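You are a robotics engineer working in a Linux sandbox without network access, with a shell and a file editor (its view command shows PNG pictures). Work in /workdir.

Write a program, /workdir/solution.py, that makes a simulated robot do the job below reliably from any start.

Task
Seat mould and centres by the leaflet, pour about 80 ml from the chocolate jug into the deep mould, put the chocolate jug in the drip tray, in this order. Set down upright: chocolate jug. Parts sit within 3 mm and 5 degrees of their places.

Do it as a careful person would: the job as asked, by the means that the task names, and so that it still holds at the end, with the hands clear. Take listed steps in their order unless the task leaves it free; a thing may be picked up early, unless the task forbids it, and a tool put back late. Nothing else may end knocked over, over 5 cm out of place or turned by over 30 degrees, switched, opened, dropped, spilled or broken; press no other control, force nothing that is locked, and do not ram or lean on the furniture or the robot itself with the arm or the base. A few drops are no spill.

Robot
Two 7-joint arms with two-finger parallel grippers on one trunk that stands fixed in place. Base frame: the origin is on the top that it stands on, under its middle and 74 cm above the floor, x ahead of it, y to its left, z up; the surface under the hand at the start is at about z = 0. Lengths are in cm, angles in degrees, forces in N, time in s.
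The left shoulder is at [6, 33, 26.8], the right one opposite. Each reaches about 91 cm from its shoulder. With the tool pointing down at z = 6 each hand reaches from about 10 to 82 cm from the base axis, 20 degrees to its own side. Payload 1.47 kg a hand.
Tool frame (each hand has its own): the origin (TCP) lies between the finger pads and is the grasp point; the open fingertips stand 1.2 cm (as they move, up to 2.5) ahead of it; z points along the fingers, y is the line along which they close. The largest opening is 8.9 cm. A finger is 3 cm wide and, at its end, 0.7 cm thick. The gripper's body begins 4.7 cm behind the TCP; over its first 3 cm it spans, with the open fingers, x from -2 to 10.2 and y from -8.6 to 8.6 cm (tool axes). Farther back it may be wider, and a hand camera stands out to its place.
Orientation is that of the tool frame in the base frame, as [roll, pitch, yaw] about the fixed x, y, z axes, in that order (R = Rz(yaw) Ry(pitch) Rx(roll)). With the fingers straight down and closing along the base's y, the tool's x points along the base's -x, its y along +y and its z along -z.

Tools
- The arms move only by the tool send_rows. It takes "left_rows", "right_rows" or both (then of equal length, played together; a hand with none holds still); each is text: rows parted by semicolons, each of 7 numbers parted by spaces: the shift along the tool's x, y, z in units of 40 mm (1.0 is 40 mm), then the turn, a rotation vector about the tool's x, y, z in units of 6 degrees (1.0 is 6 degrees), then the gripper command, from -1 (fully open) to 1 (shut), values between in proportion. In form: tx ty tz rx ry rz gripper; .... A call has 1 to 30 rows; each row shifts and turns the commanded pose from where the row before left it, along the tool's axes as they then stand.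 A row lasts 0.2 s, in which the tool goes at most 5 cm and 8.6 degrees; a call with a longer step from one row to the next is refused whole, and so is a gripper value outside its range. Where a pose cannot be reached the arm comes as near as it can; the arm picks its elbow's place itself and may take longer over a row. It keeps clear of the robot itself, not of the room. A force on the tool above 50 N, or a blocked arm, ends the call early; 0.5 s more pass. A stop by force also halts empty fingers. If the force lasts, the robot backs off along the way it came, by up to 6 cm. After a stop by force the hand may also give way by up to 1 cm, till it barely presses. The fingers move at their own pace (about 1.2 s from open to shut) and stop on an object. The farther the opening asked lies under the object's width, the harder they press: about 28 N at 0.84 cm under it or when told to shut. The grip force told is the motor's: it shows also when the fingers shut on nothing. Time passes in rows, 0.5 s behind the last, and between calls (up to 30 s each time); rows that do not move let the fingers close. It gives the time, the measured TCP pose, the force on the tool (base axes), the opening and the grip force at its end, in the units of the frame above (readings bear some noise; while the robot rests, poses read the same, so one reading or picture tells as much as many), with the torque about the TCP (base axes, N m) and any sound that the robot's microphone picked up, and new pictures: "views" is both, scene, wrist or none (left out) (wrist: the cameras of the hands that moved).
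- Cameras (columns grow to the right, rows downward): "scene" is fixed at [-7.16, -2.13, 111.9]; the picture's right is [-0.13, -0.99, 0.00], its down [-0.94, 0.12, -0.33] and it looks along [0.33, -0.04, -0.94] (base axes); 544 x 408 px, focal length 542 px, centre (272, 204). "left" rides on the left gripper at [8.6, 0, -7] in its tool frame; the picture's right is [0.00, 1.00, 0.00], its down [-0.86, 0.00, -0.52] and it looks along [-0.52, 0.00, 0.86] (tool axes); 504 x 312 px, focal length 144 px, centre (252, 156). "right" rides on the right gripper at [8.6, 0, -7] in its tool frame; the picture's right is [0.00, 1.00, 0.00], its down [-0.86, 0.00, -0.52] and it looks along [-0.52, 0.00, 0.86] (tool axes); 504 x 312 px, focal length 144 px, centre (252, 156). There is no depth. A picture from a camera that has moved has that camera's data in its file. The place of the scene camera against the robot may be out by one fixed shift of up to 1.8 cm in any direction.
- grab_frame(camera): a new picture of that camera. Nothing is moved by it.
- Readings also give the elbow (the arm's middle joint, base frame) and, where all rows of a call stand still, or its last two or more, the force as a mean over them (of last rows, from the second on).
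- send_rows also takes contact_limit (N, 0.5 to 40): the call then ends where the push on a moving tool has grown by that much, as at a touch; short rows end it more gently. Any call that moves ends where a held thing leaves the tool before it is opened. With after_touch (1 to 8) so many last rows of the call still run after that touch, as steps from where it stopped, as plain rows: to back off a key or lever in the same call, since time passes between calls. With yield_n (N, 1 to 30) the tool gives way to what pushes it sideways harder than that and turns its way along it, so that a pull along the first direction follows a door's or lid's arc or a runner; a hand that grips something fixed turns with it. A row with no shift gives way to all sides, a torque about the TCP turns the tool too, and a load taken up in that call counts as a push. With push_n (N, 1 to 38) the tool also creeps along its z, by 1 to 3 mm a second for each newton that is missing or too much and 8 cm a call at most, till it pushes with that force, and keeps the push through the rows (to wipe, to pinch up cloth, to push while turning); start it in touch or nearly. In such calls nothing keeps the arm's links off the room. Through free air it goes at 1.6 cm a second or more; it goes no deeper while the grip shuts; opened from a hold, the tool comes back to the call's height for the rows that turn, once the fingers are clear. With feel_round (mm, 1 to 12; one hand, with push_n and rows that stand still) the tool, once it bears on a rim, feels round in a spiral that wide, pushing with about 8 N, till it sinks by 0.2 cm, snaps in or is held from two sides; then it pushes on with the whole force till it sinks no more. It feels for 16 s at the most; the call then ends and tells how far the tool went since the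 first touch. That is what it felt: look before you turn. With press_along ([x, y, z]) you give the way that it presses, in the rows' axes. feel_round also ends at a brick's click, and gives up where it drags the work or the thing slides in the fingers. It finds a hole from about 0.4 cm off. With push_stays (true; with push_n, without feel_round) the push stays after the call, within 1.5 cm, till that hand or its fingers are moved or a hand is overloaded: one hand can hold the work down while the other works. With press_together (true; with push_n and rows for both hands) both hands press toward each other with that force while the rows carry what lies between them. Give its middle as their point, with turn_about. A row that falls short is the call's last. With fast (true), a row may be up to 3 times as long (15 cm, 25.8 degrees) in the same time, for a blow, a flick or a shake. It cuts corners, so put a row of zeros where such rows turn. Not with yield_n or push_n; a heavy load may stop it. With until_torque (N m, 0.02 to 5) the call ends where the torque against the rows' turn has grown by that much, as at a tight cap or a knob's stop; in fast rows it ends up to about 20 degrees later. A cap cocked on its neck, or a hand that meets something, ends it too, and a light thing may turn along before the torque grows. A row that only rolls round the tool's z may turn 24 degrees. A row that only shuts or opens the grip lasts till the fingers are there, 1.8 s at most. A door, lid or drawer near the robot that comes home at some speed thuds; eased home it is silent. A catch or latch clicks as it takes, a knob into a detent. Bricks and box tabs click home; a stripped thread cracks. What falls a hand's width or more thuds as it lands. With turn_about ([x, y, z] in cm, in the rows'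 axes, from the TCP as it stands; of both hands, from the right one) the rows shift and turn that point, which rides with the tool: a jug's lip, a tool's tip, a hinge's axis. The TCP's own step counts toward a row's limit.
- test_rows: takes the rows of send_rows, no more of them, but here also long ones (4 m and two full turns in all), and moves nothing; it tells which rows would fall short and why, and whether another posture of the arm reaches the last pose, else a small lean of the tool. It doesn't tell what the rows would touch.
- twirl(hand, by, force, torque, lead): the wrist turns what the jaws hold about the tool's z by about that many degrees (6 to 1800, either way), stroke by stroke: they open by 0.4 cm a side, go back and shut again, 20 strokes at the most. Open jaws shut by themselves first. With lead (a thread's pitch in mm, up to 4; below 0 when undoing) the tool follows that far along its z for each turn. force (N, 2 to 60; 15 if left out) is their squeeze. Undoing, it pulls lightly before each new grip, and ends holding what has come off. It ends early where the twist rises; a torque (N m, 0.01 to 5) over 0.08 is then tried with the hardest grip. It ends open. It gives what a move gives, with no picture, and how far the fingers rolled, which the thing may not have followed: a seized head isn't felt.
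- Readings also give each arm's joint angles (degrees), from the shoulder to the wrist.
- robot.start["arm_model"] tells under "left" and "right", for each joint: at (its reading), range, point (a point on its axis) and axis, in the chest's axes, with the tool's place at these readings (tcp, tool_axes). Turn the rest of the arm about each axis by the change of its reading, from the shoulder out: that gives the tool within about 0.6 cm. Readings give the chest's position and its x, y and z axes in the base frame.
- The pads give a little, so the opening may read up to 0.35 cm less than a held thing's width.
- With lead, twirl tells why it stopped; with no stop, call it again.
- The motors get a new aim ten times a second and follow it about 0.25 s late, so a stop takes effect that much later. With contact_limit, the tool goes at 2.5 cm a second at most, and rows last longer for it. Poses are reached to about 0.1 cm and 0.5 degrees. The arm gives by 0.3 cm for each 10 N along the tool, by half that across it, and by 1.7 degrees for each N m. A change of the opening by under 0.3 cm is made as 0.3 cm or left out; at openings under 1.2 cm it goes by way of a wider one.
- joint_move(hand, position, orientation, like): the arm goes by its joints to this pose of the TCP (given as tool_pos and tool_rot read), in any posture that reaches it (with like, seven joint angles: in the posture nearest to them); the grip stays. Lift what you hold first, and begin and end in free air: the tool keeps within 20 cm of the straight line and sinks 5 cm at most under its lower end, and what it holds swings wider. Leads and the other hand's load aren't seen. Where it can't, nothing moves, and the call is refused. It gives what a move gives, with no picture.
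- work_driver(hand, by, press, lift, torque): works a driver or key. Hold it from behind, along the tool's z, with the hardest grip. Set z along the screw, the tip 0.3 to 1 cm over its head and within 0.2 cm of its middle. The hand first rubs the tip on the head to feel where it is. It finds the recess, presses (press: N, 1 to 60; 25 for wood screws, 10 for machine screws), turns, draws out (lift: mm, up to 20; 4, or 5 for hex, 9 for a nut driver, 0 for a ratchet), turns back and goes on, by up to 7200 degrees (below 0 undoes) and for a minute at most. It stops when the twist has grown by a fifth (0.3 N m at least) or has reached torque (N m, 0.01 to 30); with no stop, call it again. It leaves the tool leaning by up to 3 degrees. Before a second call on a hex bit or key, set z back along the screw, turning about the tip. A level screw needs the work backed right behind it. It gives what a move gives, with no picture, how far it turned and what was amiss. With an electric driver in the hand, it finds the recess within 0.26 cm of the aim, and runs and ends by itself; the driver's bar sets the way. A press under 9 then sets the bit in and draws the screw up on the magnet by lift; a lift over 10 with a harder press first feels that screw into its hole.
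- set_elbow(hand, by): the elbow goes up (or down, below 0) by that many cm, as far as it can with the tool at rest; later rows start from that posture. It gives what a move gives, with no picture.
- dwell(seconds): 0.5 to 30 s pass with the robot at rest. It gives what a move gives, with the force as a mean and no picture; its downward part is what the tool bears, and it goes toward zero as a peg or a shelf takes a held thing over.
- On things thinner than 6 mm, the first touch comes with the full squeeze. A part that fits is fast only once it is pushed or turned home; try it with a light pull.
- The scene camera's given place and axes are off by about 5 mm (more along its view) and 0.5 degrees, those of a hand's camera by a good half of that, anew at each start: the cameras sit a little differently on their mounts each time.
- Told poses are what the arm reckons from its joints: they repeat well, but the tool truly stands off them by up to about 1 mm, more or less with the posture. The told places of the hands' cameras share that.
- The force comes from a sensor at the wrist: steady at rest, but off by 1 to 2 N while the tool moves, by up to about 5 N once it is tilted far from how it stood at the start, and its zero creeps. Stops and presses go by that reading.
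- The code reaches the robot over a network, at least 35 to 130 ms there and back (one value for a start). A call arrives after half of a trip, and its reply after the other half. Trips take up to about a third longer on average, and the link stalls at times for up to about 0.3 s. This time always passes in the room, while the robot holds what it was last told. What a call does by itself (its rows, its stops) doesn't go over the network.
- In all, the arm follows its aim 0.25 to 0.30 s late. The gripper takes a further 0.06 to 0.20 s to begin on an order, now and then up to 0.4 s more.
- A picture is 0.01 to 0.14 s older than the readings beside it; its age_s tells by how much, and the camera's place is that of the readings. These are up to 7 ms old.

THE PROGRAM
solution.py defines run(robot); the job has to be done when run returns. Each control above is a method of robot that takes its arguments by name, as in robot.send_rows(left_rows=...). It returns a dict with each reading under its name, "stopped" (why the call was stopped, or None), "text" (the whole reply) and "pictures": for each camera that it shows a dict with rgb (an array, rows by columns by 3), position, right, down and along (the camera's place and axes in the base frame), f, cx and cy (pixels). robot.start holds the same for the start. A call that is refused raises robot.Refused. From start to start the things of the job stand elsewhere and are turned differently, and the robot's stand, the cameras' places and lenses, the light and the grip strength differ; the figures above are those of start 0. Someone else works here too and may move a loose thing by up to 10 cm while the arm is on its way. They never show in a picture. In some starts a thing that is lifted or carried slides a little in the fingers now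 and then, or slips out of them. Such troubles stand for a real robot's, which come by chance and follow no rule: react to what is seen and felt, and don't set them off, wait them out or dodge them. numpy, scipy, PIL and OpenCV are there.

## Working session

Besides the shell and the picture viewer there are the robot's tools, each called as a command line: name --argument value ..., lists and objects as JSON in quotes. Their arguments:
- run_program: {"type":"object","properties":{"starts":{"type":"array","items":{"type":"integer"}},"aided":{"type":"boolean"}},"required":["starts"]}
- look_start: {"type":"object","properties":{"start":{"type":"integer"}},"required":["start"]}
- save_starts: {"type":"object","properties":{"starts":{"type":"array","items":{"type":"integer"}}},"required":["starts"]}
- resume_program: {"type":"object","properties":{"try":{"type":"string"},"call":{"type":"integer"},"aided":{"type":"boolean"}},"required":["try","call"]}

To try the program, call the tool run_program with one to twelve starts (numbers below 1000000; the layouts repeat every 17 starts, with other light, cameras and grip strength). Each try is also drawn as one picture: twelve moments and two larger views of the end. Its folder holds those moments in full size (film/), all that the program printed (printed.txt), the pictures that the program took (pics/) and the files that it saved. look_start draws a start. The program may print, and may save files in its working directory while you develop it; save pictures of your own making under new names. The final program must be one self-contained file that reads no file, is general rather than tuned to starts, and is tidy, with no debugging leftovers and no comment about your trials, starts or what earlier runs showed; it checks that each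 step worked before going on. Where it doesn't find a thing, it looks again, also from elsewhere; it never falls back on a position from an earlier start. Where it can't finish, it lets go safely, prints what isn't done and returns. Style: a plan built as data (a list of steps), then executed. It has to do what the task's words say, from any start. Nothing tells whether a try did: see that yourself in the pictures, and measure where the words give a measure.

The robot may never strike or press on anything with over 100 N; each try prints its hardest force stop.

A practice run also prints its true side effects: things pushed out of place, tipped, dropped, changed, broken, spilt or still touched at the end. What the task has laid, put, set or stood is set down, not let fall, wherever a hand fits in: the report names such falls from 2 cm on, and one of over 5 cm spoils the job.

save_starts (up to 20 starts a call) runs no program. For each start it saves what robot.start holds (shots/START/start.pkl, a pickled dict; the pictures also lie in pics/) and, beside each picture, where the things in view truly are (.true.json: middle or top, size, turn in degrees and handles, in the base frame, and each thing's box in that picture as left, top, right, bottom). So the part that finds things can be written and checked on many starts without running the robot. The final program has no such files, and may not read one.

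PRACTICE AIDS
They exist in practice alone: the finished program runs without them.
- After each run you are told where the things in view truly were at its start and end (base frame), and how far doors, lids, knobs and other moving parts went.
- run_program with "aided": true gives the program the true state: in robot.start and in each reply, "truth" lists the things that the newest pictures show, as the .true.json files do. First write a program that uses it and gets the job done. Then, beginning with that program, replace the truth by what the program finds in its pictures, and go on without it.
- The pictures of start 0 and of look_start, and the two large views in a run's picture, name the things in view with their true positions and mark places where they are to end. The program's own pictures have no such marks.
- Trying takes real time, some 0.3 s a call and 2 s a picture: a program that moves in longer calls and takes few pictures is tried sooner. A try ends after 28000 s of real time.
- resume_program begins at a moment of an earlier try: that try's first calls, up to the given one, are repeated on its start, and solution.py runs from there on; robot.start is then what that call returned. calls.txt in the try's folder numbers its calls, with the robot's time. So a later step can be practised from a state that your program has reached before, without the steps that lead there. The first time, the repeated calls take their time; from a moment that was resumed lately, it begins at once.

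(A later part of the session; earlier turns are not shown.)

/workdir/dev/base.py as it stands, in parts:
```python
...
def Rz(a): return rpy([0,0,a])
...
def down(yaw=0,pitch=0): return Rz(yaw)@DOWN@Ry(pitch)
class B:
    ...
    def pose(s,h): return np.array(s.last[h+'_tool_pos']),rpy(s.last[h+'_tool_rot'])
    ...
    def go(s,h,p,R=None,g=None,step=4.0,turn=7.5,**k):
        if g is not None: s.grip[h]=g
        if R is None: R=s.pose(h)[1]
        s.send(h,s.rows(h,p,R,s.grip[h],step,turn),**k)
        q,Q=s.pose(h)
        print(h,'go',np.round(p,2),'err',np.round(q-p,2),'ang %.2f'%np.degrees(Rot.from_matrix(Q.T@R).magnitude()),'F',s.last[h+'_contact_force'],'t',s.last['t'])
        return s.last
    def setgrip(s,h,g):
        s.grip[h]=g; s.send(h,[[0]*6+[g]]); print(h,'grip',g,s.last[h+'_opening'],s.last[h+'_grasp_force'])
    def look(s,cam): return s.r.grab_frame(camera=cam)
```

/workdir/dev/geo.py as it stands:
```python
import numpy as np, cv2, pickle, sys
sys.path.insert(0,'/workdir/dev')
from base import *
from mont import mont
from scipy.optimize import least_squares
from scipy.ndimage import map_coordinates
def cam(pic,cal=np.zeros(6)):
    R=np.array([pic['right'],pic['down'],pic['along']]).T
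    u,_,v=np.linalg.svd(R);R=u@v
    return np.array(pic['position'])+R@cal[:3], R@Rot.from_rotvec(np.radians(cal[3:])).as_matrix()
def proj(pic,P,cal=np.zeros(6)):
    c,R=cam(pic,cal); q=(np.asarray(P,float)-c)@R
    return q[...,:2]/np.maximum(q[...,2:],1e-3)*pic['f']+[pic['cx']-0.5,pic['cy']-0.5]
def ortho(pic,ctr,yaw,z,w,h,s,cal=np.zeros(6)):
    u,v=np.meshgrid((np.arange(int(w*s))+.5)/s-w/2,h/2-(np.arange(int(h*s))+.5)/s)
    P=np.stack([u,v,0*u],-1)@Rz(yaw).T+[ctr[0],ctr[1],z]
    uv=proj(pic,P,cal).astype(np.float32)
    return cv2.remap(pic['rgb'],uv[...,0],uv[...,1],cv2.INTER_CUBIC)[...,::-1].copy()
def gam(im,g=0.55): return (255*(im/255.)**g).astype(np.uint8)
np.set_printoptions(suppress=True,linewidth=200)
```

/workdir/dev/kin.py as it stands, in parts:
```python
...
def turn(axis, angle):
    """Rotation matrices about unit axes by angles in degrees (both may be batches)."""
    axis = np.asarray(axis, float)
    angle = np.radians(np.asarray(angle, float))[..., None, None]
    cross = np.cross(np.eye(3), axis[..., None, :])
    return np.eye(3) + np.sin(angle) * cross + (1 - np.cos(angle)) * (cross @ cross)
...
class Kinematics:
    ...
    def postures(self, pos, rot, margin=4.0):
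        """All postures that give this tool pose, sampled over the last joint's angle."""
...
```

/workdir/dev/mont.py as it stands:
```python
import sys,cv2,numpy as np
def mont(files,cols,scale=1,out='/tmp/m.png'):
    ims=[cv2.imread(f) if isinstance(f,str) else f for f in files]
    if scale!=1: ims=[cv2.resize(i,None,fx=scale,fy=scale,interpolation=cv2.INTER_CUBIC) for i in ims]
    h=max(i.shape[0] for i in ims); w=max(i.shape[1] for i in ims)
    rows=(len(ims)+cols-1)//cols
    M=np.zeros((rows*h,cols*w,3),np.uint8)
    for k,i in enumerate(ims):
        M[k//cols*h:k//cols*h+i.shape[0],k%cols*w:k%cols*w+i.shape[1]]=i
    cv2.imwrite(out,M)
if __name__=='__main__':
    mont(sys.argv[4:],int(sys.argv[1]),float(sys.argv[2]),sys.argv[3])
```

```bash
cd /workdir; grep -v "^left_\|^right_[jeotg]\|^chest" runs/005_start0/printed.txt | sed "s/\['stopped.*//; s/the force on the tool changed.*//" | cut -c1-260 | head -78
```

```text
jm left [-12. -35.  -1. 145.  -1.  71. -73.] [-12.6, -35.5, -0.9, 144.9, -0.5, 70.5, -73.0] [-0.03  0.03 -0.04] 2.1 1.2 None 
jm right [ 25. -16.   0. 147.   0.  49.   5.] [25.1, -16.2, 0.0, 147.4, 0.2, 48.9, 5.0] [-0.02  0.02 -0.04] 5.8 1.8 None 
right go [ 38.  -18.    3.2] err [ 0.04 -0.01  0.04] ang 0.14 F [-0.3, -0.1, 0.1] t 7.0
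right grip -1.0 8.89 0.0
STOP stopped in row 16 (right hand): 
right go [ 38.  -18.    0.5] err [ 0.07 -0.01  0.75] ang 0.10 F [0.2, -0.5, 0.7] t 11.8
touch 8.89 8.89 [38.07, -18.0, 1.25] [0.12, -0.4, 0.7]
right go [ 38.  -18.    3.2] err [-0.02 -0.03 -0.02] ang 0.14 F [-0.1, -0.1, -0.1] t 14.8
right grip -0.2823397075365579 5.68 0.1
STOP stopped in row 9 (right hand): 
right go [ 38.  -18.    0.5] err [-0.01 -0.01  1.68] ang 0.00 F [-0.1, -0.1, 0.4] t 18.1
touch 5.7 5.68 [37.99, -18.0, 2.18] [-0.08, -0.15, 0.34]
right go [ 38.  -18.    3.2] err [-0.03 -0.02  0.01] ang 0.14 F [-0.1, 0.0, -0.1] t 21.0
right grip 0.010123734533183382 4.4 0.1
STOP stopped in row 8 (right hand): 
right go [ 38.  -18.    0.5] err [ 0.   -0.04  1.88] ang 0.00 F [-0.2, -0.2, 0.5] t 24.1
touch 4.4 4.4 [37.99, -18.04, 2.38] [-0.01, -0.14, 0.44]
right go [ 38.  -18.    3.2] err [-0.06  0.05  0.02] ang 0.41 F [0.0, -0.1, 0.0] t 27.1
right grip 0.5500562429696289 2.0 0.1
STOP stopped in row 7 (right hand): 
right go [ 38.  -18.    0.5] err [0.   0.05 2.03] ang 0.00 F [0.1, -0.2, 0.3] t 29.9
touch 2.0 2.0 [37.99, -17.96, 2.54] [0.08, -0.08, 0.24]
right go [ 38.  -18.    3.2] err [-0.03 -0.06 -0.03] ang 0.51 F [0.1, -0.1, 0.0] t 33.0
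right grip 0.8200224971878516 0.79 0.0
STOP stopped in row 7 (right hand): 
right go [ 38.  -18.    0.5] err [ 0.   -0.02  2.03] ang 0.10 F [-0.1, -0.2, 0.5] t 35.8
touch 0.8 0.79 [38.0, -18.02, 2.53] [-0.12, -0.23, 0.46]
right go [ 38 -18  12] err [-0.04 -0.01 -0.03] ang 0.24 F [0.0, -0.5, -0.1] t 38.7
jm right [ -7.  -3.   5. 140.   0.  43.  79.] [2.8, -3.2, -5.7, 139.8, 0.0, 43.4, 79.1] [ 0.   -0.06  0.04] 41.0 1.1 None 
right go [ 46.28 -34.92   6.5 ] err [ 0.04 -0.01 -0.05] ang 0.30 F [0.0, -0.4, 0.1] t 42.1
STOP stopped in row 14 (right hand): 
right go [ 46.28 -34.92   3.5 ] err [-0.01 -0.01  1.09] ang 0.30 F [-0.5, -0.5, 0.9] t 45.6
cavity floor [ 46.27 -34.93   4.59]
right go [ 46.28 -34.92   4.94] err [ 0.01 -0.02 -0.03] ang 0.36 F [0.1, 0.0, -0.1] t 46.5
[-0.07, -0.05, -0.12]
right grip 1 3.72 23.2
right go [ 46.28 -34.92   8.94] err [-0.03  0.04  0.03] ang 0.28 F [0.1, -0.1, -2.1] t 52.8
81.8]
right_contact_force: [0.0, -0.3, -2.0]
right_mean force: [0.02, -0.15, -1.97]
right_wrist_torque: [0.09, 0.01, 0.0]
   TRUTH [([46.6, -37.2, 7.0], -82.0, 0)]
right go [ 38 -12  16] err [ 0.11  0.03 -0.06] ang 0.14 F [0.1, -0.2, -1.9] t 59.0
right go [18.48 -8.56  5.94] err [-0.02 -0.04 -0.03] ang 0.32 F [0.1, -0.4, -1.6] t 62.2
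   TRUTH [([20.8, -8.2, 3.3], 9.0, 5)]
STOP stopped in row 9 (right hand): 
right go [18.48 -8.56  1.94] err [-0.01  0.02  2.91] ang 0.32 F [-0.1, -0.2, -1.7] t 64.9
   TRUTH [([20.8, -8.2, 2.2], 9.0, 4)]
right grip -0.25984251968503913 5.61 0.0
right go [18.48 -8.56 12.  ] err [ 0.   -0.07  0.02] ang 0.51 F [0.2, -0.1, 0.1] t 67.3
   TRUTH [([20.7, -8.2, 1.5], 9.0, 0)]
right go [20.75 -8.2   6.  ] err [ 0.03 -0.09 -0.02] ang 0.66 F [-0.1, 0.1, 0.1] t 70.9
right grip 0.9550056242969629 0.2 0.1
STOP stopped in row 13 (right hand): 
right go [20.75 -8.2   2.  ] err [ 0.05 -0.05  2.48] ang 0.14 F [0.0, 0.0, 0.1] t 74.9
divider 0.11 [20.79, -8.27, 4.47] [-0.09, -0.27, 0.42]
right go [20.75 -8.2  12.  ] err [-0.09  0.   -0.02] ang 0.14 F [0.0, -0.2, 0.0] t 77.7
jm right [ -2. -37.  -1. 141.  -1.  76. -23.] [-1.5, -37.7, -1.9, 141.3, -1.4, 76.1, -22.7] [ 0.01 -0.05 -0.02] 81.3 2.2 None 
jm left [ 53. -28.  -0. 162.  -0.  46.  63.] [51.3, -28.1, 1.6, 162.6, 1.0, 45.3, 61.9] [-0.05  0.01 -0.01] 84.8 2.3 None 
left grip 0.235095613048369 3.41 0.1
left go [23.2 10.4  3.8] err [-0.04  0.01 -0.04] ang 0.37 F [-0.1, -0.3, -0.1] t 88.3
left grip 0.5770528683914511 1.96 1.4
left go [23.2 10.4 10. ] err [0.02 0.06 0.  ] ang 0.46 F [0.1, -0.2, -0.4] t 90.9
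   TRUTH [([23.2, 10.4, 7.2], -124.0, 1)]
left go [18.48 -8.56 10.  ] err [-0.15 -0.03 -0.08] ang 0.30 F [0.0, 0.1, 0.1] t 94.2
left go [18.48 -8.56  5.  ] err [0.09 0.01 0.07] ang 0.22 F [-0.2, -0.3, 0.2] t 95.2
STOP stopped in row 8 (left hand): 
left go [18.48 -8.56  3.5 ] err [0.09 0.   0.99] ang 0.32 F [0.1, -0.1, -0.2] t 97.5
left grip 0.4150731158605174 2.64 0.1
left go [18.48 -8.56 10.  ] err [-0.07  0.04  0.06] ang 0.22 F [0.3, -0.2, -0.4] t 99.6
   TRUTH [([18.6, -8.6, 1.9], -32.0, 0)]
jm left [ 61. -37.  -1. 168.  -1.  49.  71.] [59.7, -36.8, 0.8, 167.9, 0.4, 48.9, 69.9] [-0.04 -0.02  0.03] 102.7 1.7 None 
left grip 0.235095613048369 3.43 0.1
STOP stopped in row 5 (left hand): the force on the tool passed its limit at 50 N (the readings are from after the stop); the commanded pose is now the measured one
left go [18.5 11.2  3.8] err [0.03 0.01 0.58] ang 0.42 F [0.0, -0.1, 0.2] t 105.6
left grip 1.0 0.0 20.4
left go [18.5 11.2 10. ] err [-0.01 -0.03  0.05] ang 0.14 F [0.2, -0.3, 0.0] t 108.4
   TRUTH []
```

```bash
cd /workdir
cat > /tmp/t.py <<'E'
from geo import *
S=pickle.load(open('runs/005_start0/S.pkl','rb'))
print([s['tag'] for s in S])
mont([gam(S[i]['pic']['rgb'][20:260,92:412,::-1],.7) for i in [0,2,3,4,6,7,8,9,-1]],3,1.5,'/tmp/a.png')
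E
./py /tmp/t.py
```

```text
['mouldgrip', 'mouldheld', 'mouldheld', 'seated', 'pre', 'cgrip', 'cheld', 'placed', 'pre', 'cgrip', 'cheld', 'placed', 'pre', 'cgrip', 'cheld', 'placed', 'pre', 'cgrip', 'cheld', 'placed']
```

View /tmp/a.png

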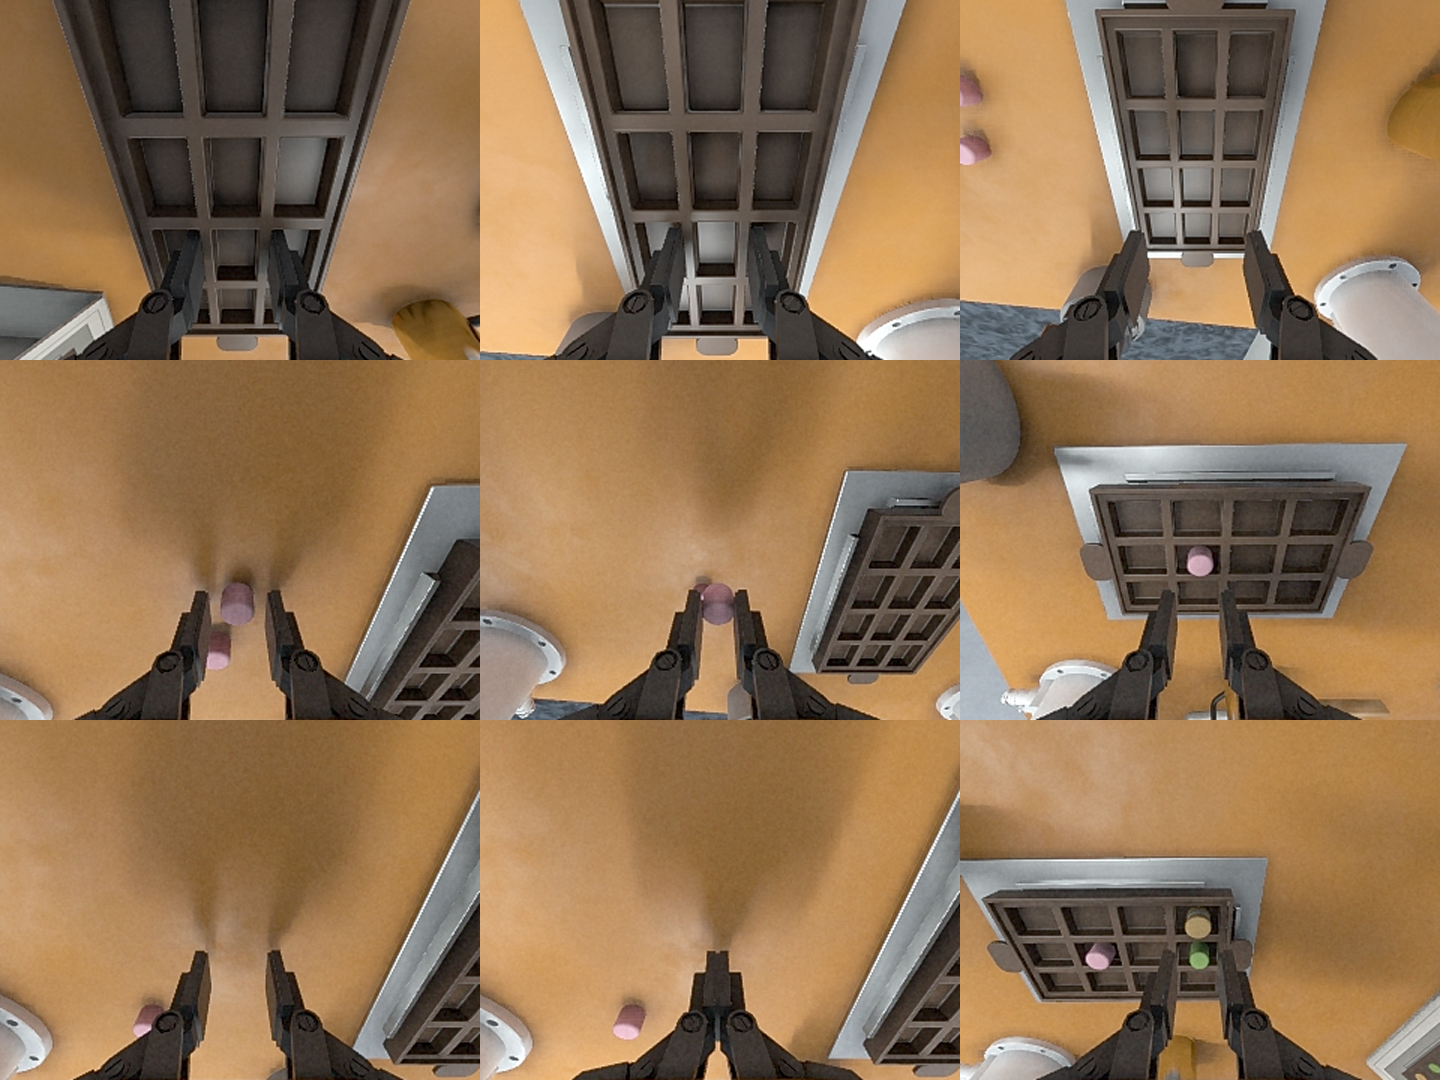

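```bash
cd /workdir; grep -n "" runs/005_start0/calls.txt | sed -n 66,82p | cut -d: -f2 | tr '\n' '|'
cat > /tmp/x.py <<'E'
def run(robot):
    b=B(robot); h='left'; b.grip[h]=1-2*3.4/8.89
    print(b.pose(h)[0])
    for z in [12,10,8,6,5,4.4,3.8]:
        b.go(h,[18.5,11.2,z],down(-170),step=1)
        print([t['centre'] for t in b.look('scene')['truth'] if 'marsh' in t['name']])
E
cat dev/base.py dev/kin.py /tmp/x.py > solution.py
```

```text
66 99.8 s grab_frame|67 102.7 s joint_move|68 103.8 s send_rows|69 105.6 s send_rows|70 105.7 s grab_frame|71 107.2 s send_rows|72 107.3 s grab_frame|73 108.4 s send_rows|74 108.5 s grab_frame|75 108.8 s grab_frame|76 111.8 s send_rows|77 112.9 s send_rows|78 115.3 s send_rows|79 116.8 s send_rows|80 117.8 s send_rows|81 118.0 s grab_frame|82 118.1 s grab_frame|
```

resume_program --try "runs/005_start0" --call 68 --aided true

```text
start 0: the program ran to its end; ended at 112 s after 14 calls; force stops 0; side effects: none; picture: runs/006_start0/film.png
truly, at the start (base frame, cm): steel carrier middle [20.7, -8.2, 0.7], turned 9.0 degrees; deep mould middle [46.6, -37.2, 3.0], turned -82.0 degrees; marshmallow centre middle [24.6, 34.8, 1.0], turned -32.0 degrees; biscuit centre middle [42.3, 38.3, 1.3], turned -122.0 degrees; marzipan centre middle [49.6, 38.5, 1.0], turned 179.0 degrees; biscuit centre middle [43.8, 28.7, 1.8], turned 21.0 degrees; marzipan centre middle [52.6, 26.8, 1.8], turned 75.0 degrees; marshmallow centre middle [35.1, 28.6, 1.0], turned -89.0 degrees; marshmallow centre middle [23.2, 10.4, 1.0], turned -125.0 degrees; marzipan centre middle [49.8, 22.5, 1.8], turned 76.0 degrees; biscuit centre middle [42.9, 23.7, 1.8], turned 46.0 degrees; marzipan centre middle [40.9, 2.8,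 1.0], turned 42.0 degrees; biscuit centre middle [50.2, 9.4, 1.0], turned 78.0 degrees; marshmallow centre middle [18.5, 11.2, 1.0], turned -159.0 degrees; chocolate jug middle [26.2, -27.4, 4.3], turned -128.0 degrees; drip tray top [26.7, -43.1, 0.4], turned -73.0 degrees
truly, at the end (base frame, cm): steel carrier middle [20.7, -8.2, 0.7], turned 9.0 degrees; deep mould middle [20.7, -8.2, 1.5], turned 9.0 degrees; marshmallow centre middle [24.6, 34.8, 1.0], turned -32.0 degrees; biscuit centre middle [42.3, 38.3, 1.3], turned -122.0 degrees; marzipan centre middle [49.6, 38.5, 1.0], turned 179.0 degrees; biscuit centre middle [43.8, 28.7, 1.8], turned 21.0 degrees; marzipan centre middle [52.6, 26.8, 1.8], turned 75.0 degrees; marshmallow centre middle [35.1, 28.6, 1.0], turned -89.0 degrees; marshmallow centre middle [18.6, -8.6, 1.9], turned -32.0 degrees; marzipan centre middle [49.8, 22.5, 1.8], turned 76.0 degrees; biscuit centre middle [42.9, 23.7, 1.8], turned 46.0 degrees; marzipan centre middle [40.9, 2.8, 1.0], turned 42.0 degrees; biscuit centre middle [50.2, 9.4, 1.0], turned 78.0 degrees; marshmallow centre middle [10.7, 17.1, 1.0], turned 178.0 degrees; chocolate jug middle [26.2, -27.4, 4.3], turned -128.0 degrees; drip tray top [26.7, -43.1, 0.4], turned -73.0 degrees
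[18.5  11.2  11.95]
left go [18.5 11.2 12. ] err [ 0.01 -0.01  0.06] ang 0.00 F [0.0, -0.3, 0.0] t 104.6
[[24.6, 34.8, 1.0], [35.1, 28.6, 1.0], [18.6, -8.6, 1.9], [18.5, 11.2, 1.0]]
left go [18.5 11.2 10. ] err [ 0.02 -0.01 -0.04] ang 0.00 F [0.2, -0.1, -0.1] t 106.0
[[24.6, 34.8, 1.0], [35.1, 28.6, 1.0], [18.6, -8.6, 1.9], [18.5, 11.2, 1.0]]
left go [18.5 11.2  8. ] err [-0.07  0.06  0.04] ang 0.00 F [0.0, -0.1, -0.1] t 107.2
[[24.6, 34.8, 1.0], [35.1, 28.6, 1.0], [18.6, -8.6, 1.9], [18.5, 11.2, 1.0]]
left go [18.5 11.2  6. ] err [ 0.04 -0.01 -0.01] ang 0.10 F [0.2, -0.3, 0.2] t 108.6
[[24.6, 34.8, 1.0], [35.1, 28.6, 1.0], [18.6, -8.6, 1.9], [10.7, 17.1, 1.0]]
left go [18.5 11.2  5. ] err [-0.04  0.02 -0.02] ang 0.10 F [0.0, 0.0, -0.1] t 109.6
[[24.6, 34.8, 1.0], [35.1, 28.6, 1.0], [18.6, -8.6, 1.9], [10.7, 17.1, 1.0]]
left go [18.5 11.2  4.4] err [ 0.04 -0.03  0.01] ang 0.10 F [-0.1, -0.3, 0.3] t 110.6
[[24.6, 34.8, 1.0], [35.1, 28.6, 1.0], [18.6, -8.6, 1.9], [10.7, 17.1, 1.0]]
left go [18.5 11.2  3.8] err [0.02 0.   0.01] ang 0.37 F [0.0, 0.0, 0.0] t 111.7
[[24.6, 34.8, 1.0], [35.1, 28.6, 1.0], [18.6, -8.6, 1.9], [10.7, 17.1, 1.0]]
```

```bash
cd /workdir
cat > /tmp/x.py <<'E'
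def run(robot):
    import pickle,time
    b=B(robot); S=[]; K={h:Kinematics(pickle.load(open('/workdir/shots/0/start.pkl','rb')),h) for h in('left','right')}
    def snap(h,tag):
        r=b.look(h); S.append(dict(tag=tag,hand=h,pic=r['pictures'][h],pose=b.pose(h) if h!='scene' else None))
    def jm(h,p,R):
        q=K[h].postures(np.array(p,float),R); q=q[((q[:,2]/60)**2+(q[:,4]/70)**2).argmin()]
        b.last=robot.joint_move(hand=h,position=[float(v) for v in p],orientation=[float(v) for v in Rot.from_matrix(R).as_euler('xyz',degrees=True)],like=[float(v) for v in q]); print('jm',q.round(0))
    def G(w): return 1-2*w/8.89
    def tr(name):
        T=[t for t in b.look('scene')['truth'] if name in t['name']]
        print('   TRUTH',T)
    def weigh(tag,s=3):
        r=robot.dwell(seconds=s); print('W',tag,r['t'],r[h+'_mean force'],r[h+'_wrist_torque'],r[h+'_opening'],[ (k,r[k]) for k in r if 'sound' in k or 'hear' in k])
    h='right'
    b.go('left',[30,10,20]); jm('left',[27,10,7],down(90,50)@Rz(0))
    ax=np.array([26.2,-27.4,0])+Rz(-128)@[-1.6,0,0]
    jm(h,ax+[3,0,16],down(180,10)); snap(h,'jug0'); b.go(h,ax+[5,4,14],down(180,10)); snap(h,'jug0'); b.go(h,ax+[-3,-3,14],down(180,10)); snap(h,'jug0')
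    R=down(-128,35); p=ax+[0,0,6.5]
    b.setgrip(h,-1); jm(h,p+[0,0,10]-2*R[:,2],R); b.go(h,p-6*R[:,2],R); snap(h,'pre'); b.go(h,p,R,contact_limit=3,step=1); snap(h,'at')
    weigh('empty'); weigh('empty'); b.setgrip(h,1); snap(h,'grip'); b.go(h,p+[0,0,2],R,step=.5)
    for i in range(4): weigh('full')
    tr('jug')
    # pour with the spout toward 100 degrees
    lip=np.array([20.7,-8.2,9.5])+[0,-2,0]; d=np.array([np.cos(np.radians(60)),np.sin(np.radians(60)),0]); side=np.cross([0,0,1],d)
    R0=down(-120,35); off=-d*3.7-[0,0,2.0]
    b.go(h,p+[0,0,5],R,step=1.5); b.go(h,lip+off+[0,0,3],R0,step=1.5,turn=4); weigh('over'); weigh('over'); snap(h,'t0')
    for th in [15,30,40,45,50,55,60,65,70,75,80]:
        T=turn(side,th); zl=4.0+8.5*np.cos(np.radians(th))-0.9*np.sin(np.radians(th))
        b.go(h,[lip[0],lip[1],zl]+T@off,T@R0,turn=1.5,step=1); snap(h,'t%d'%th); snap('left','t%d'%th); weigh(th); weigh(th)
    tr('jug'); snap(h,'tend'); tr('mould')
    b.go(h,lip+off+[0,0,3],R0,step=1,turn=3); weigh('over'); weigh('over'); snap(h,'t0')
    b.go(h,p+[0,0,5],R,step=1.5); b.go(h,p+[0,0,2],R,step=1.5); weigh('after'); weigh('after')
    p=np.array([26.7,-43.1,6.5]);R=down(-200,35)
    b.go(h,p+[0,0,3],R,step=1.5,turn=4);b.go(h,p,R,step=.2,contact_limit=3); b.setgrip(h,-1); b.go(h,p-7*R[:,2]+[0,0,1],R); tr('jug'); b.go(h,p+[0,0,14],R)
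    b.go(h,p+[0,3,9],down(-220,10)); snap(h,'jug1'); b.go(h,p+[4,-3,8],down(-220,10)); snap(h,'jug1')
    b.go('left',[22,-6,12],down(90,20)); snap('left','end')
    pickle.dump(S,open('S.pkl','wb'))
E
cat dev/base.py dev/kin.py /tmp/x.py > solution.py
```

```text
(no output)
```

resume_program --try "runs/005_start0" --call 114 --aided true

```text
start 0: the program crashed; ended at 164 s after 10 calls; force stops 1, the hardest at 50 N; side effects: centre marzipan broken; picture: runs/007_start0/film.png
truly, at the start (base frame, cm): steel carrier middle [20.7, -8.2, 0.7], turned 9.0 degrees; deep mould middle [46.6, -37.2, 3.0], turned -82.0 degrees; marshmallow centre middle [24.6, 34.8, 1.0], turned -32.0 degrees; biscuit centre middle [42.3, 38.3, 1.3], turned -122.0 degrees; marzipan centre middle [49.6, 38.5, 1.0], turned 179.0 degrees; biscuit centre middle [43.8, 28.7, 1.8], turned 21.0 degrees; marzipan centre middle [52.6, 26.8, 1.8], turned 75.0 degrees; marshmallow centre middle [35.1, 28.6, 1.0], turned -89.0 degrees; marshmallow centre middle [23.2, 10.4, 1.0], turned -125.0 degrees; marzipan centre middle [49.8, 22.5, 1.8], turned 76.0 degrees; biscuit centre middle [42.9, 23.7, 1.8], turned 46.0 degrees; marzipan centre middle [40.9, 2.8, 1.0], turned 42.0 degrees; biscuit centre middle [50.2, 9.4, 1.0], turned 78.0 degrees; marshmallow centre middle [18.5, 11.2, 1.0], turned -159.0 degrees; chocolate jug middle [26.2, -27.4, 4.3], turned -128.0 degrees; drip tray top [26.7, -43.1, 0.4], turned -73.0 degrees
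truly, at the end (base frame, cm): steel carrier middle [20.7, -8.2, 0.7], turned 9.0 degrees; deep mould middle [20.7, -8.2, 1.5], turned 9.0 degrees; marshmallow centre middle [24.6, 34.8, 1.0], turned -32.0 degrees; marzipan centre middle [49.6, 38.5, 1.0], turned 179.0 degrees; biscuit centre middle [43.8, 28.7, 1.8], turned 21.0 degrees; marzipan centre middle [52.6, 26.8, 1.8], turned 75.0 degrees; marshmallow centre middle [18.6, -8.6, 1.9], turned -31.0 degrees; marzipan centre middle [49.8, 22.5, 1.8], turned 76.0 degrees; biscuit centre middle [42.9, 23.7, 1.8], turned 46.0 degrees; marzipan centre middle [27.6, -7.1, 1.9], turned 130.0 degrees; biscuit centre middle [27.0, -3.7, 1.9], turned 168.0 degrees; marshmallow centre middle [10.7, 17.2, 1.0], turned -160.0 degrees; chocolate jug middle [26.2, -27.4, 4.3], turned -128.0 degrees; drip tray top [26.7, -43.1, 0.4], turned -73.0 degrees; drip tray middle [26.7, -43.1, 0.6], turned -73.0 degrees; white board middle [45.4, 26.0, 0.4], turned -91.0 degrees
left go [30 10 20] err [-0.04  0.04  0.01] ang 0.14 F [0.0, 0.2, -0.2] t 154.2
jm [ 22.  24. -21. 164. -84. -59.  -7.]
jm [ 17. -53.   2. 172.  -2.  52.  19.]
right go [ 32.19 -22.14  14.  ] err [ 0.01  0.01 -0.04] ang 0.22 F [0.2, -0.1, -0.2] t 160.9
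right go [ 24.19 -29.14  14.  ] err [ 0.02 -0.03 -0.05] ang 0.70 F [-0.1, 0.3, -0.1] t 162.5
right grip -1 8.89 0.1
Traceback (most recent call last):
  File "solution.py", line 129, in run
    b.setgrip(h,-1); jm(h,p+[0,0,10]-2*R[:,2],R); b.go(h,p-6*R[:,2],R); snap(h,'pre'); b.go(h,p,R,contact_limit=3,step=1); snap(h,'at')
                     ~~^^^^^^^^^^^^^^^^^^^^^^^^^
  File "solution.py", line 117, in jm
    b.last=robot.joint_move(hand=h,position=[float(v) for v in p],orientation=[float(v) for v in Rot.from_matrix(R).as_euler('xyz',degrees=True)],like=[float(v) for v in q]); print('jm',q.round(0))
           ~~~~~~~~~~~~~~~~^^^^^^^^^^^^^^^^^^^^^^^^^^^^^^^^^^^^^^^^^^^^^^^^^^^^^^^^^^^^^^^^^^^^^^^^^^^^^^^^^^^^^^^^^^^^^^^^^^^^^^^^^^^^^^^^^^^^^^^^^^^^^^^^^^^^^^^^^^^^^^^^^^
Refused: it found no way there; nothing moved
```

```bash
cd /workdir; python3 - <<'E'
s=open('/tmp/x.py').read()
s=s.replace("""    R=down(-128,35); p=ax+[0,0,6.5]
""","""    R=down(-128); p=ax+[0,0,6.5]; jm(h,p+[0,0,8],R); b.go(h,p,R,contact_limit=3,step=1); b.setgrip(h,1); snap(h,'vgrip'); b.go(h,p+[0,0,1.5],R,step=.5)
    p=np.array([36,-24,6.5]); R=down(-90); b.go(h,p+[0,0,1.5],R,step=1.5,turn=4); b.go(h,p-[0,0,.3],R,step=.2,contact_limit=3); b.setgrip(h,-1); b.go(h,p+[0,0,8],R); tr('jug')
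    R=down(-90,35)
""").replace("lip=np.array([20.7,-8.2,9.5])+[0,-2,0]; d=np.array([np.cos(np.radians(60)),np.sin(np.radians(60)),0])","lip=np.array([22.7,-8.0,9.5]); d=np.array([np.cos(np.radians(120)),np.sin(np.radians(120)),0])").replace("R0=down(-120,35)","R0=down(-60,35)").replace("R=down(-200,35)","R=down(-40,35)").replace("jm('left',[27,10,7],down(90,50)@Rz(0))","jm('left',[40,12,12],down(55,-20))").replace("b.go(h,p+[0,3,9],down(-220,10)); snap(h,'jug1'); b.go(h,p+[4,-3,8],down(-220,10))","b.go(h,p+[3,-3,9],down(-40,10)); snap(h,'jug1'); b.go(h,p+[6,0,8],down(-40,10))")
s=s.replace("    h='right'\n","    h='right'\n    import atexit; atexit.register(lambda: pickle.dump(S,open('S.pkl','wb')))\n")
open('/tmp/x.py','w').write(s)
E
cat dev/base.py dev/kin.py /tmp/x.py > solution.py
```

```text
(no output)
```

resume_program --try "runs/005_start0" --call 114 --aided true

```text
start 0: the program ran to its end; ended at 370 s after 117 calls; force stops 0; side effects: centre marzipan broken; picture: runs/008_start0/film.png
truly, at the start (base frame, cm): steel carrier middle [20.7, -8.2, 0.7], turned 9.0 degrees; deep mould middle [46.6, -37.2, 3.0], turned -82.0 degrees; marshmallow centre middle [24.6, 34.8, 1.0], turned -32.0 degrees; biscuit centre middle [42.3, 38.3, 1.3], turned -122.0 degrees; marzipan centre middle [49.6, 38.5, 1.0], turned 179.0 degrees; biscuit centre middle [43.8, 28.7, 1.8], turned 21.0 degrees; marzipan centre middle [52.6, 26.8, 1.8], turned 75.0 degrees; marshmallow centre middle [35.1, 28.6, 1.0], turned -89.0 degrees; marshmallow centre middle [23.2, 10.4, 1.0], turned -125.0 degrees; marzipan centre middle [49.8, 22.5, 1.8], turned 76.0 degrees; biscuit centre middle [42.9, 23.7, 1.8], turned 46.0 degrees; marzipan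 centre middle [40.9, 2.8, 1.0], turned 42.0 degrees; biscuit centre middle [50.2, 9.4, 1.0], turned 78.0 degrees; marshmallow centre middle [18.5, 11.2, 1.0], turned -159.0 degrees; chocolate jug middle [26.2, -27.4, 4.3], turned -128.0 degrees; drip tray top [26.7, -43.1, 0.4], turned -73.0 degrees
truly, at the end (base frame, cm): steel carrier middle [20.7, -8.2, 0.7], turned 9.0 degrees; deep mould middle [20.7, -8.2, 1.5], turned 9.0 degrees; biscuit centre middle [42.3, 38.3, 1.3], turned -122.0 degrees; marzipan centre middle [49.6, 38.5, 1.0], turned 179.0 degrees; biscuit centre middle [43.8, 28.7, 1.8], turned 21.0 degrees; marzipan centre middle [52.6, 26.8, 1.8], turned 75.0 degrees; marshmallow centre middle [35.1, 28.6, 1.0], turned -89.0 degrees; marshmallow centre middle [18.6, -8.6, 1.9], turned -31.0 degrees; marzipan centre middle [49.8, 22.5, 1.8], turned 76.0 degrees; biscuit centre middle [42.9, 23.7, 1.8], turned 46.0 degrees; marzipan centre middle [27.6, -7.1, 1.9], turned 130.0 degrees; biscuit centre middle [27.0, -3.7, 1.9], turned 168.0 degrees; marshmallow centre middle [10.7, 17.2, 1.0], turned -160.0 degrees; chocolate jug middle [27.9, -44.0, 4.7], turned -40.0 degrees; drip tray top [26.7, -43.1, 0.4], turned -73.0 degrees; drip tray middle [26.7, -43.1, 0.6], turned -73.0 degrees
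7, -0.15, -1.78] [0.08, 0.04, -0.04] 5.57 []
W 65 301.3 [0.08, -0.17, -1.72] [0.08, 0.03, -0.04] 5.57 []
right go [ 24.27 -10.72   8.85] err [-0.04 -0.1  -0.  ] ang 0.32 F [0.1, -0.2, -1.7] t 302.7
W 70 306.6 [0.24, -0.16, -1.65] [0.05, 0.03, -0.06] 5.57 []
W 70 310.2 [0.22, -0.16, -1.59] [0.06, 0.04, -0.06] 5.57 []
right go [ 24.14 -10.5    8.39] err [ 0.01  0.02 -0.03] ang 0.35 F [0.2, -0.4, -1.8] t 311.8
W 75 315.7 [0.16, -0.27, -1.59] [0.05, 0.02, -0.05] 5.57 []
W 75 319.3 [0.15, -0.25, -1.53] [0.05, 0.01, -0.05] 5.57 []
right go [ 24.01 -10.26   7.89] err [ 0.   -0.01  0.08] ang 0.27 F [0.1, -0.2, -1.3] t 320.7
W 80 324.6 [0.12, -0.15, -1.33] [0.03, 0.02, -0.07] 5.57 []
W 80 328.2 [0.12, -0.14, -1.29] [0.03, 0.03, -0.07] 5.57 []
   TRUTH [{'name': 'chocolate jug', 'centre': [25.2, -12.4, 9.1], 'size': [9.2, 5.7, 8.5], 'yaw': -60.0, 'tilt': 80, 'foot_top_z': [3.9, 14.4]}]
   TRUTH [{'name': 'deep mould', 'centre': [20.7, -8.2, 1.5], 'size': [23.8, 12.0, 1.9], 'yaw': 9.0, 'tilt': 0, 'foot_top_z': [0.5, 2.4]}]
right go [ 24.55 -11.2   10.5 ] err [ 0.1  -0.03 -0.08] ang 0.57 F [0.0, -0.3, -1.3] t 334.7
W over 338.3 [-0.15, -0.34, -1.2] [0.05, 0.0, 0.03] 5.57 []
W over 342.0 [-0.15, -0.32, -1.2] [0.04, 0.0, 0.04] 5.57 []
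right go [ 36.  -24.   11.5] err [-0.04  0.1   0.09] ang 0.21 F [0.1, -0.2, -1.1] t 345.1
right go [ 36.  -24.    8.5] err [-0.02 -0.04 -0.07] ang 0.27 F [0.0, -0.1, -1.2] t 346.4
W after 350.0 [0.09, -0.21, -1.13] [0.03, 0.05, 0.06] 5.57 []
W after 353.6 [0.12, -0.22, -1.16] [0.04, 0.05, 0.06] 5.57 []
right go [ 26.7 -43.1   9.5] err [-0.04 -0.03  0.04] ang 0.28 F [-0.4, -0.4, -1.5] t 357.3
STOP stopped in row 16 (right hand): the force on the tool changed by as much as was asked; the commanded pose now lies on the row's line, as far along as the tool got
right go [ 26.7 -43.1   6.5] err [-0.03  0.05  0.39] ang 0.37 F [-0.2, -0.2, 0.7] t 361.1
right grip -1 8.89 0.1
right go [ 29.78 -45.68  13.23] err [-0.01 -0.01  0.02] ang 0.44 F [-0.6, -0.4, 0.2] t 363.6
   TRUTH [{'name': 'chocolate jug', 'centre': [27.9, -44.0, 4.7], 'size': [9.2, 5.7, 8.5], 'yaw': -40.0, 'tilt': 0, 'foot_top_z': [0.4, 8.9]}]
right go [ 26.7 -43.1  20.5] err [0.02 0.02 0.  ] ang 0.20 F [-0.4, -0.6, 0.4] t 365.0
right go [ 29.7 -46.1  15.5] err [-0.01 -0.02 -0.03] ang 0.33 F [-0.3, 0.0, -0.2] t 366.5
right go [ 32.7 -43.1  14.5] err [ 0.02  0.01 -0.05] ang 0.23 F [-0.1, -0.2, 0.0] t 367.7
left go [22 -6 12] err [-0.06 -0.06  0.  ] ang 0.14 F [0.0, -0.3, -0.4] t 370.0
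```

```bash
cd /workdir; grep "^W\|TRUTH\|grip" runs/008_start0/printed.txt | cut -c1-110 | head -32; cat > /tmp/t.py <<'E'
from geo import *
S=pickle.load(open('runs/008_start0/S.pkl','rb'))
D={(s['tag'],s['hand']):s['pic']['rgb'][...,::-1] for s in S}
cr=lambda i:gam(i[10:250,112:392],.7)
mont([cr(D[k]) for k in [('jug0','right'),('vgrip','right'),('grip','right'),('t30','right'),('t45','right'),('t55','right'),('t65','right'),('t80','right'),('t65','left'),('t0','right'),('jug1','right'),('end','left')]],4,1.45,'/tmp/a.png')
E
./py /tmp/t.py
```

```text
right grip 1 5.57 27.6
right grip -1 8.89 0.0
   TRUTH [{'name': 'chocolate jug', 'centre': [36.0, -25.6, 4.3], 'size': [9.2, 5.7, 8.5], 'yaw': -90.0, 'tilt
right grip -1 8.89 0.0
W empty 192.3 [0.08, -0.16, 0.29] [-0.01, 0.0, 0.02] 8.89 []
W empty 195.9 [0.08, -0.18, 0.28] [0.02, 0.02, 0.03] 8.89 []
right grip 1 5.57 27.4
W full 203.6 [0.04, -0.28, -1.9] [0.06, 0.03, 0.04] 5.57 []
W full 207.2 [0.06, -0.27, -1.9] [0.07, 0.03, 0.04] 5.57 []
W full 210.8 [0.06, -0.26, -1.92] [0.05, 0.03, 0.04] 5.57 []
W full 214.5 [0.07, -0.25, -1.93] [0.04, 0.02, 0.03] 5.57 []
   TRUTH [{'name': 'chocolate jug', 'centre': [36.0, -25.6, 6.3], 'size': [9.2, 5.7, 8.5], 'yaw': -90.0, 'tilt
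W over 222.3 [-0.09, -0.37, -1.85] [0.05, 0.0, 0.04] 5.57 []
W over 226.1 [-0.06, -0.38, -1.85] [0.04, 0.01, 0.05] 5.57 []
W 15 233.0 [-0.18, -0.35, -2.05] [0.06, -0.02, 0.02] 5.57 []
W 15 236.6 [-0.17, -0.35, -2.04] [0.1, -0.01, 0.01] 5.57 []
W 30 243.3 [-0.09, -0.23, -2.16] [0.06, 0.01, 0.01] 5.57 []
W 30 246.9 [-0.1, -0.23, -2.13] [0.07, 0.01, 0.01] 5.57 []
W 40 252.9 [-0.04, -0.17, -2.04] [0.06, -0.01, 0.0] 5.57 []
W 40 256.5 [-0.06, -0.17, -2.05] [0.05, 0.0, 0.0] 5.57 []
W 45 261.8 [-0.02, -0.17, -2.08] [0.05, -0.01, -0.01] 5.57 []
W 45 265.4 [-0.03, -0.16, -2.07] [0.07, 0.0, -0.01] 5.57 []
W 50 270.7 [0.0, -0.09, -1.97] [0.06, 0.04, -0.03] 5.57 []
W 50 274.4 [0.01, -0.07, -1.97] [0.05, 0.03, -0.02] 5.57 []
W 55 279.7 [-0.05, -0.14, -2.15] [0.05, 0.0, -0.03] 5.57 []
W 55 283.3 [-0.05, -0.15, -2.13] [0.04, 0.03, -0.03] 5.57 []
W 60 288.6 [0.06, -0.22, -2.04] [0.07, 0.03, -0.03] 5.57 []
W 60 292.3 [0.06, -0.24, -1.99] [0.07, 0.01, -0.03] 5.57 []
W 65 297.6 [0.07, -0.15, -1.78] [0.08, 0.04, -0.04] 5.57 []
W 65 301.3 [0.08, -0.17, -1.72] [0.08, 0.03, -0.04] 5.57 []
W 70 306.6 [0.24, -0.16, -1.65] [0.05, 0.03, -0.06] 5.57 []
W 70 310.2 [0.22, -0.16, -1.59] [0.06, 0.04, -0.06] 5.57 []
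```

View /tmp/a.png

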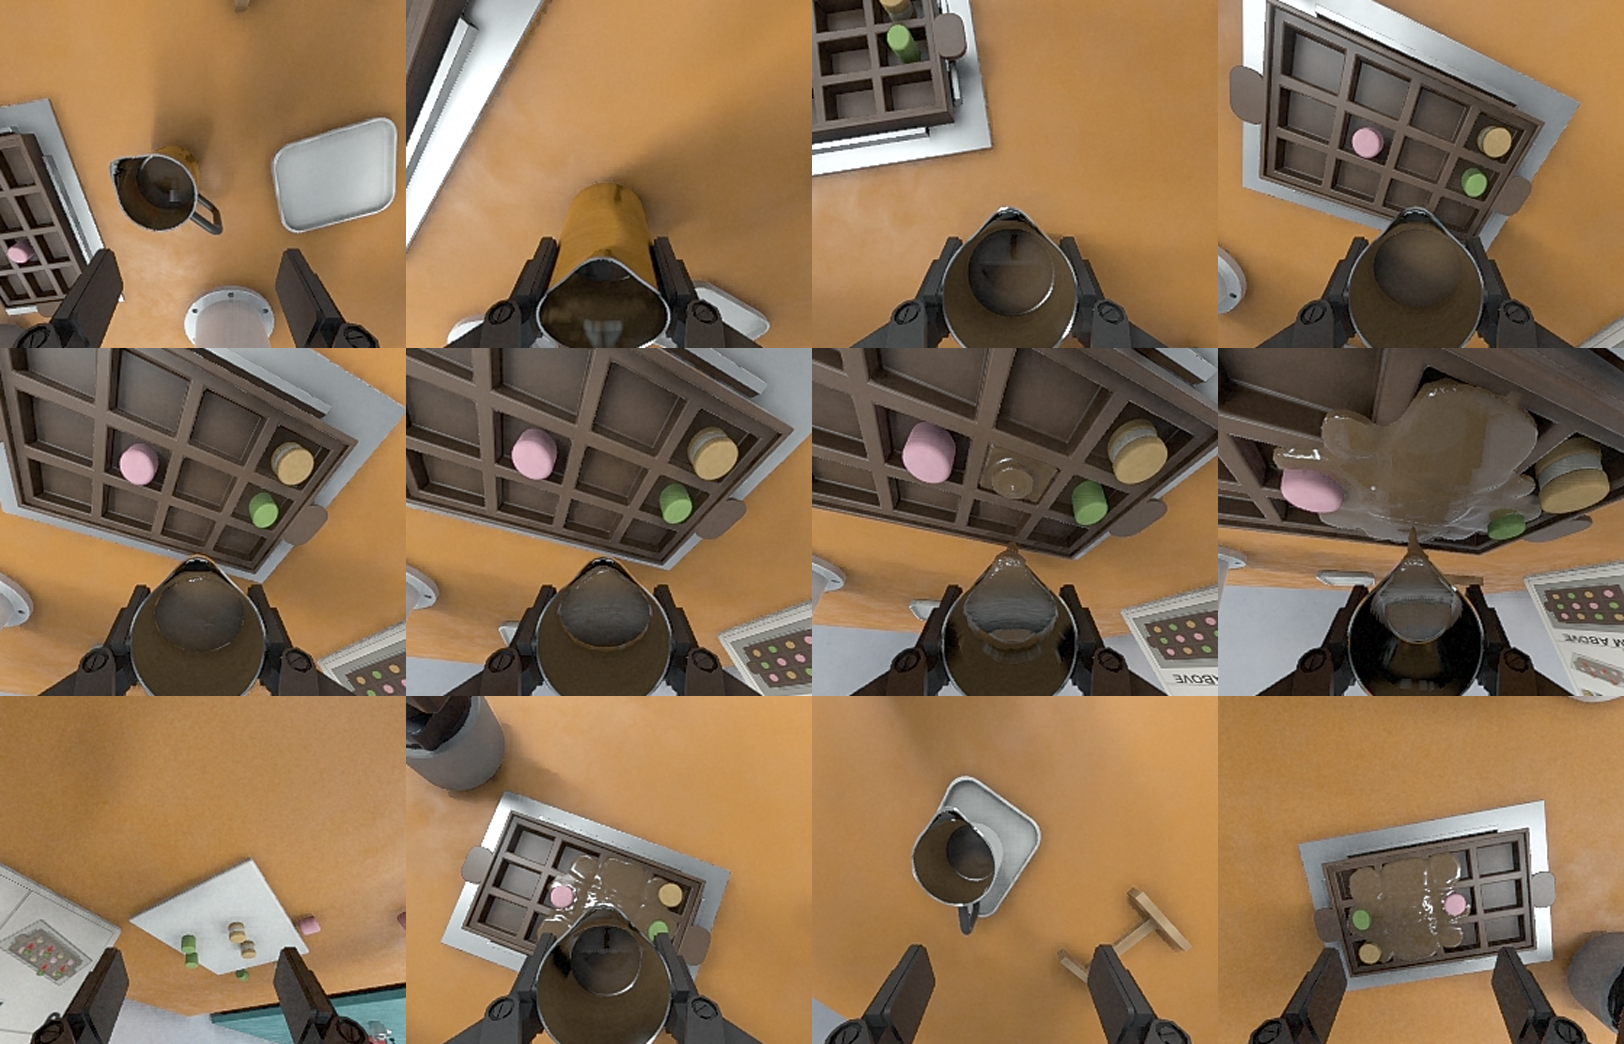

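```bash
cd /workdir
cat > /tmp/t.py <<'E'
from geo import *
S=pickle.load(open('runs/008_start0/S.pkl','rb'));cal=np.load('/tmp/cal.npy')
ims=[]
for s in S:
    if s['tag'] in('grip','t0','jug1') or (s['tag']=='jug0' and len(ims)<1):
        p,R=s['pose']
        if s['tag']=='jug1': c=np.array([26.7,-43.1,8.9]);yaw=-40
        elif s['tag']=='jug0': c=np.array([26.2,-27.4,8.5])+Rz(-128)@[-1.6,0,0];yaw=-128
        else: c=p+[0,0,2];yaw=-90 if s['tag']=='grip' else -60
        print(s['tag'],(Rz(-yaw)@(cam(s['pic'],cal)[0]-c)).round(2))
        ims.append(gam(ortho(s['pic'],c,yaw,c[2],8,7,60,cal),.5))
mont(ims,3,1,'/tmp/a.png')
E
./py /tmp/t.py
```

```text
jug0 [-6.18  8.31 16.02]
grip [-3.07  0.18  8.77]
t0 [-3.    0.13  8.77]
t0 [-3.08  0.07  8.86]
jug1 [-3.   -0.3  15.08]
jug1 [-2.74  3.96 14.01]
```

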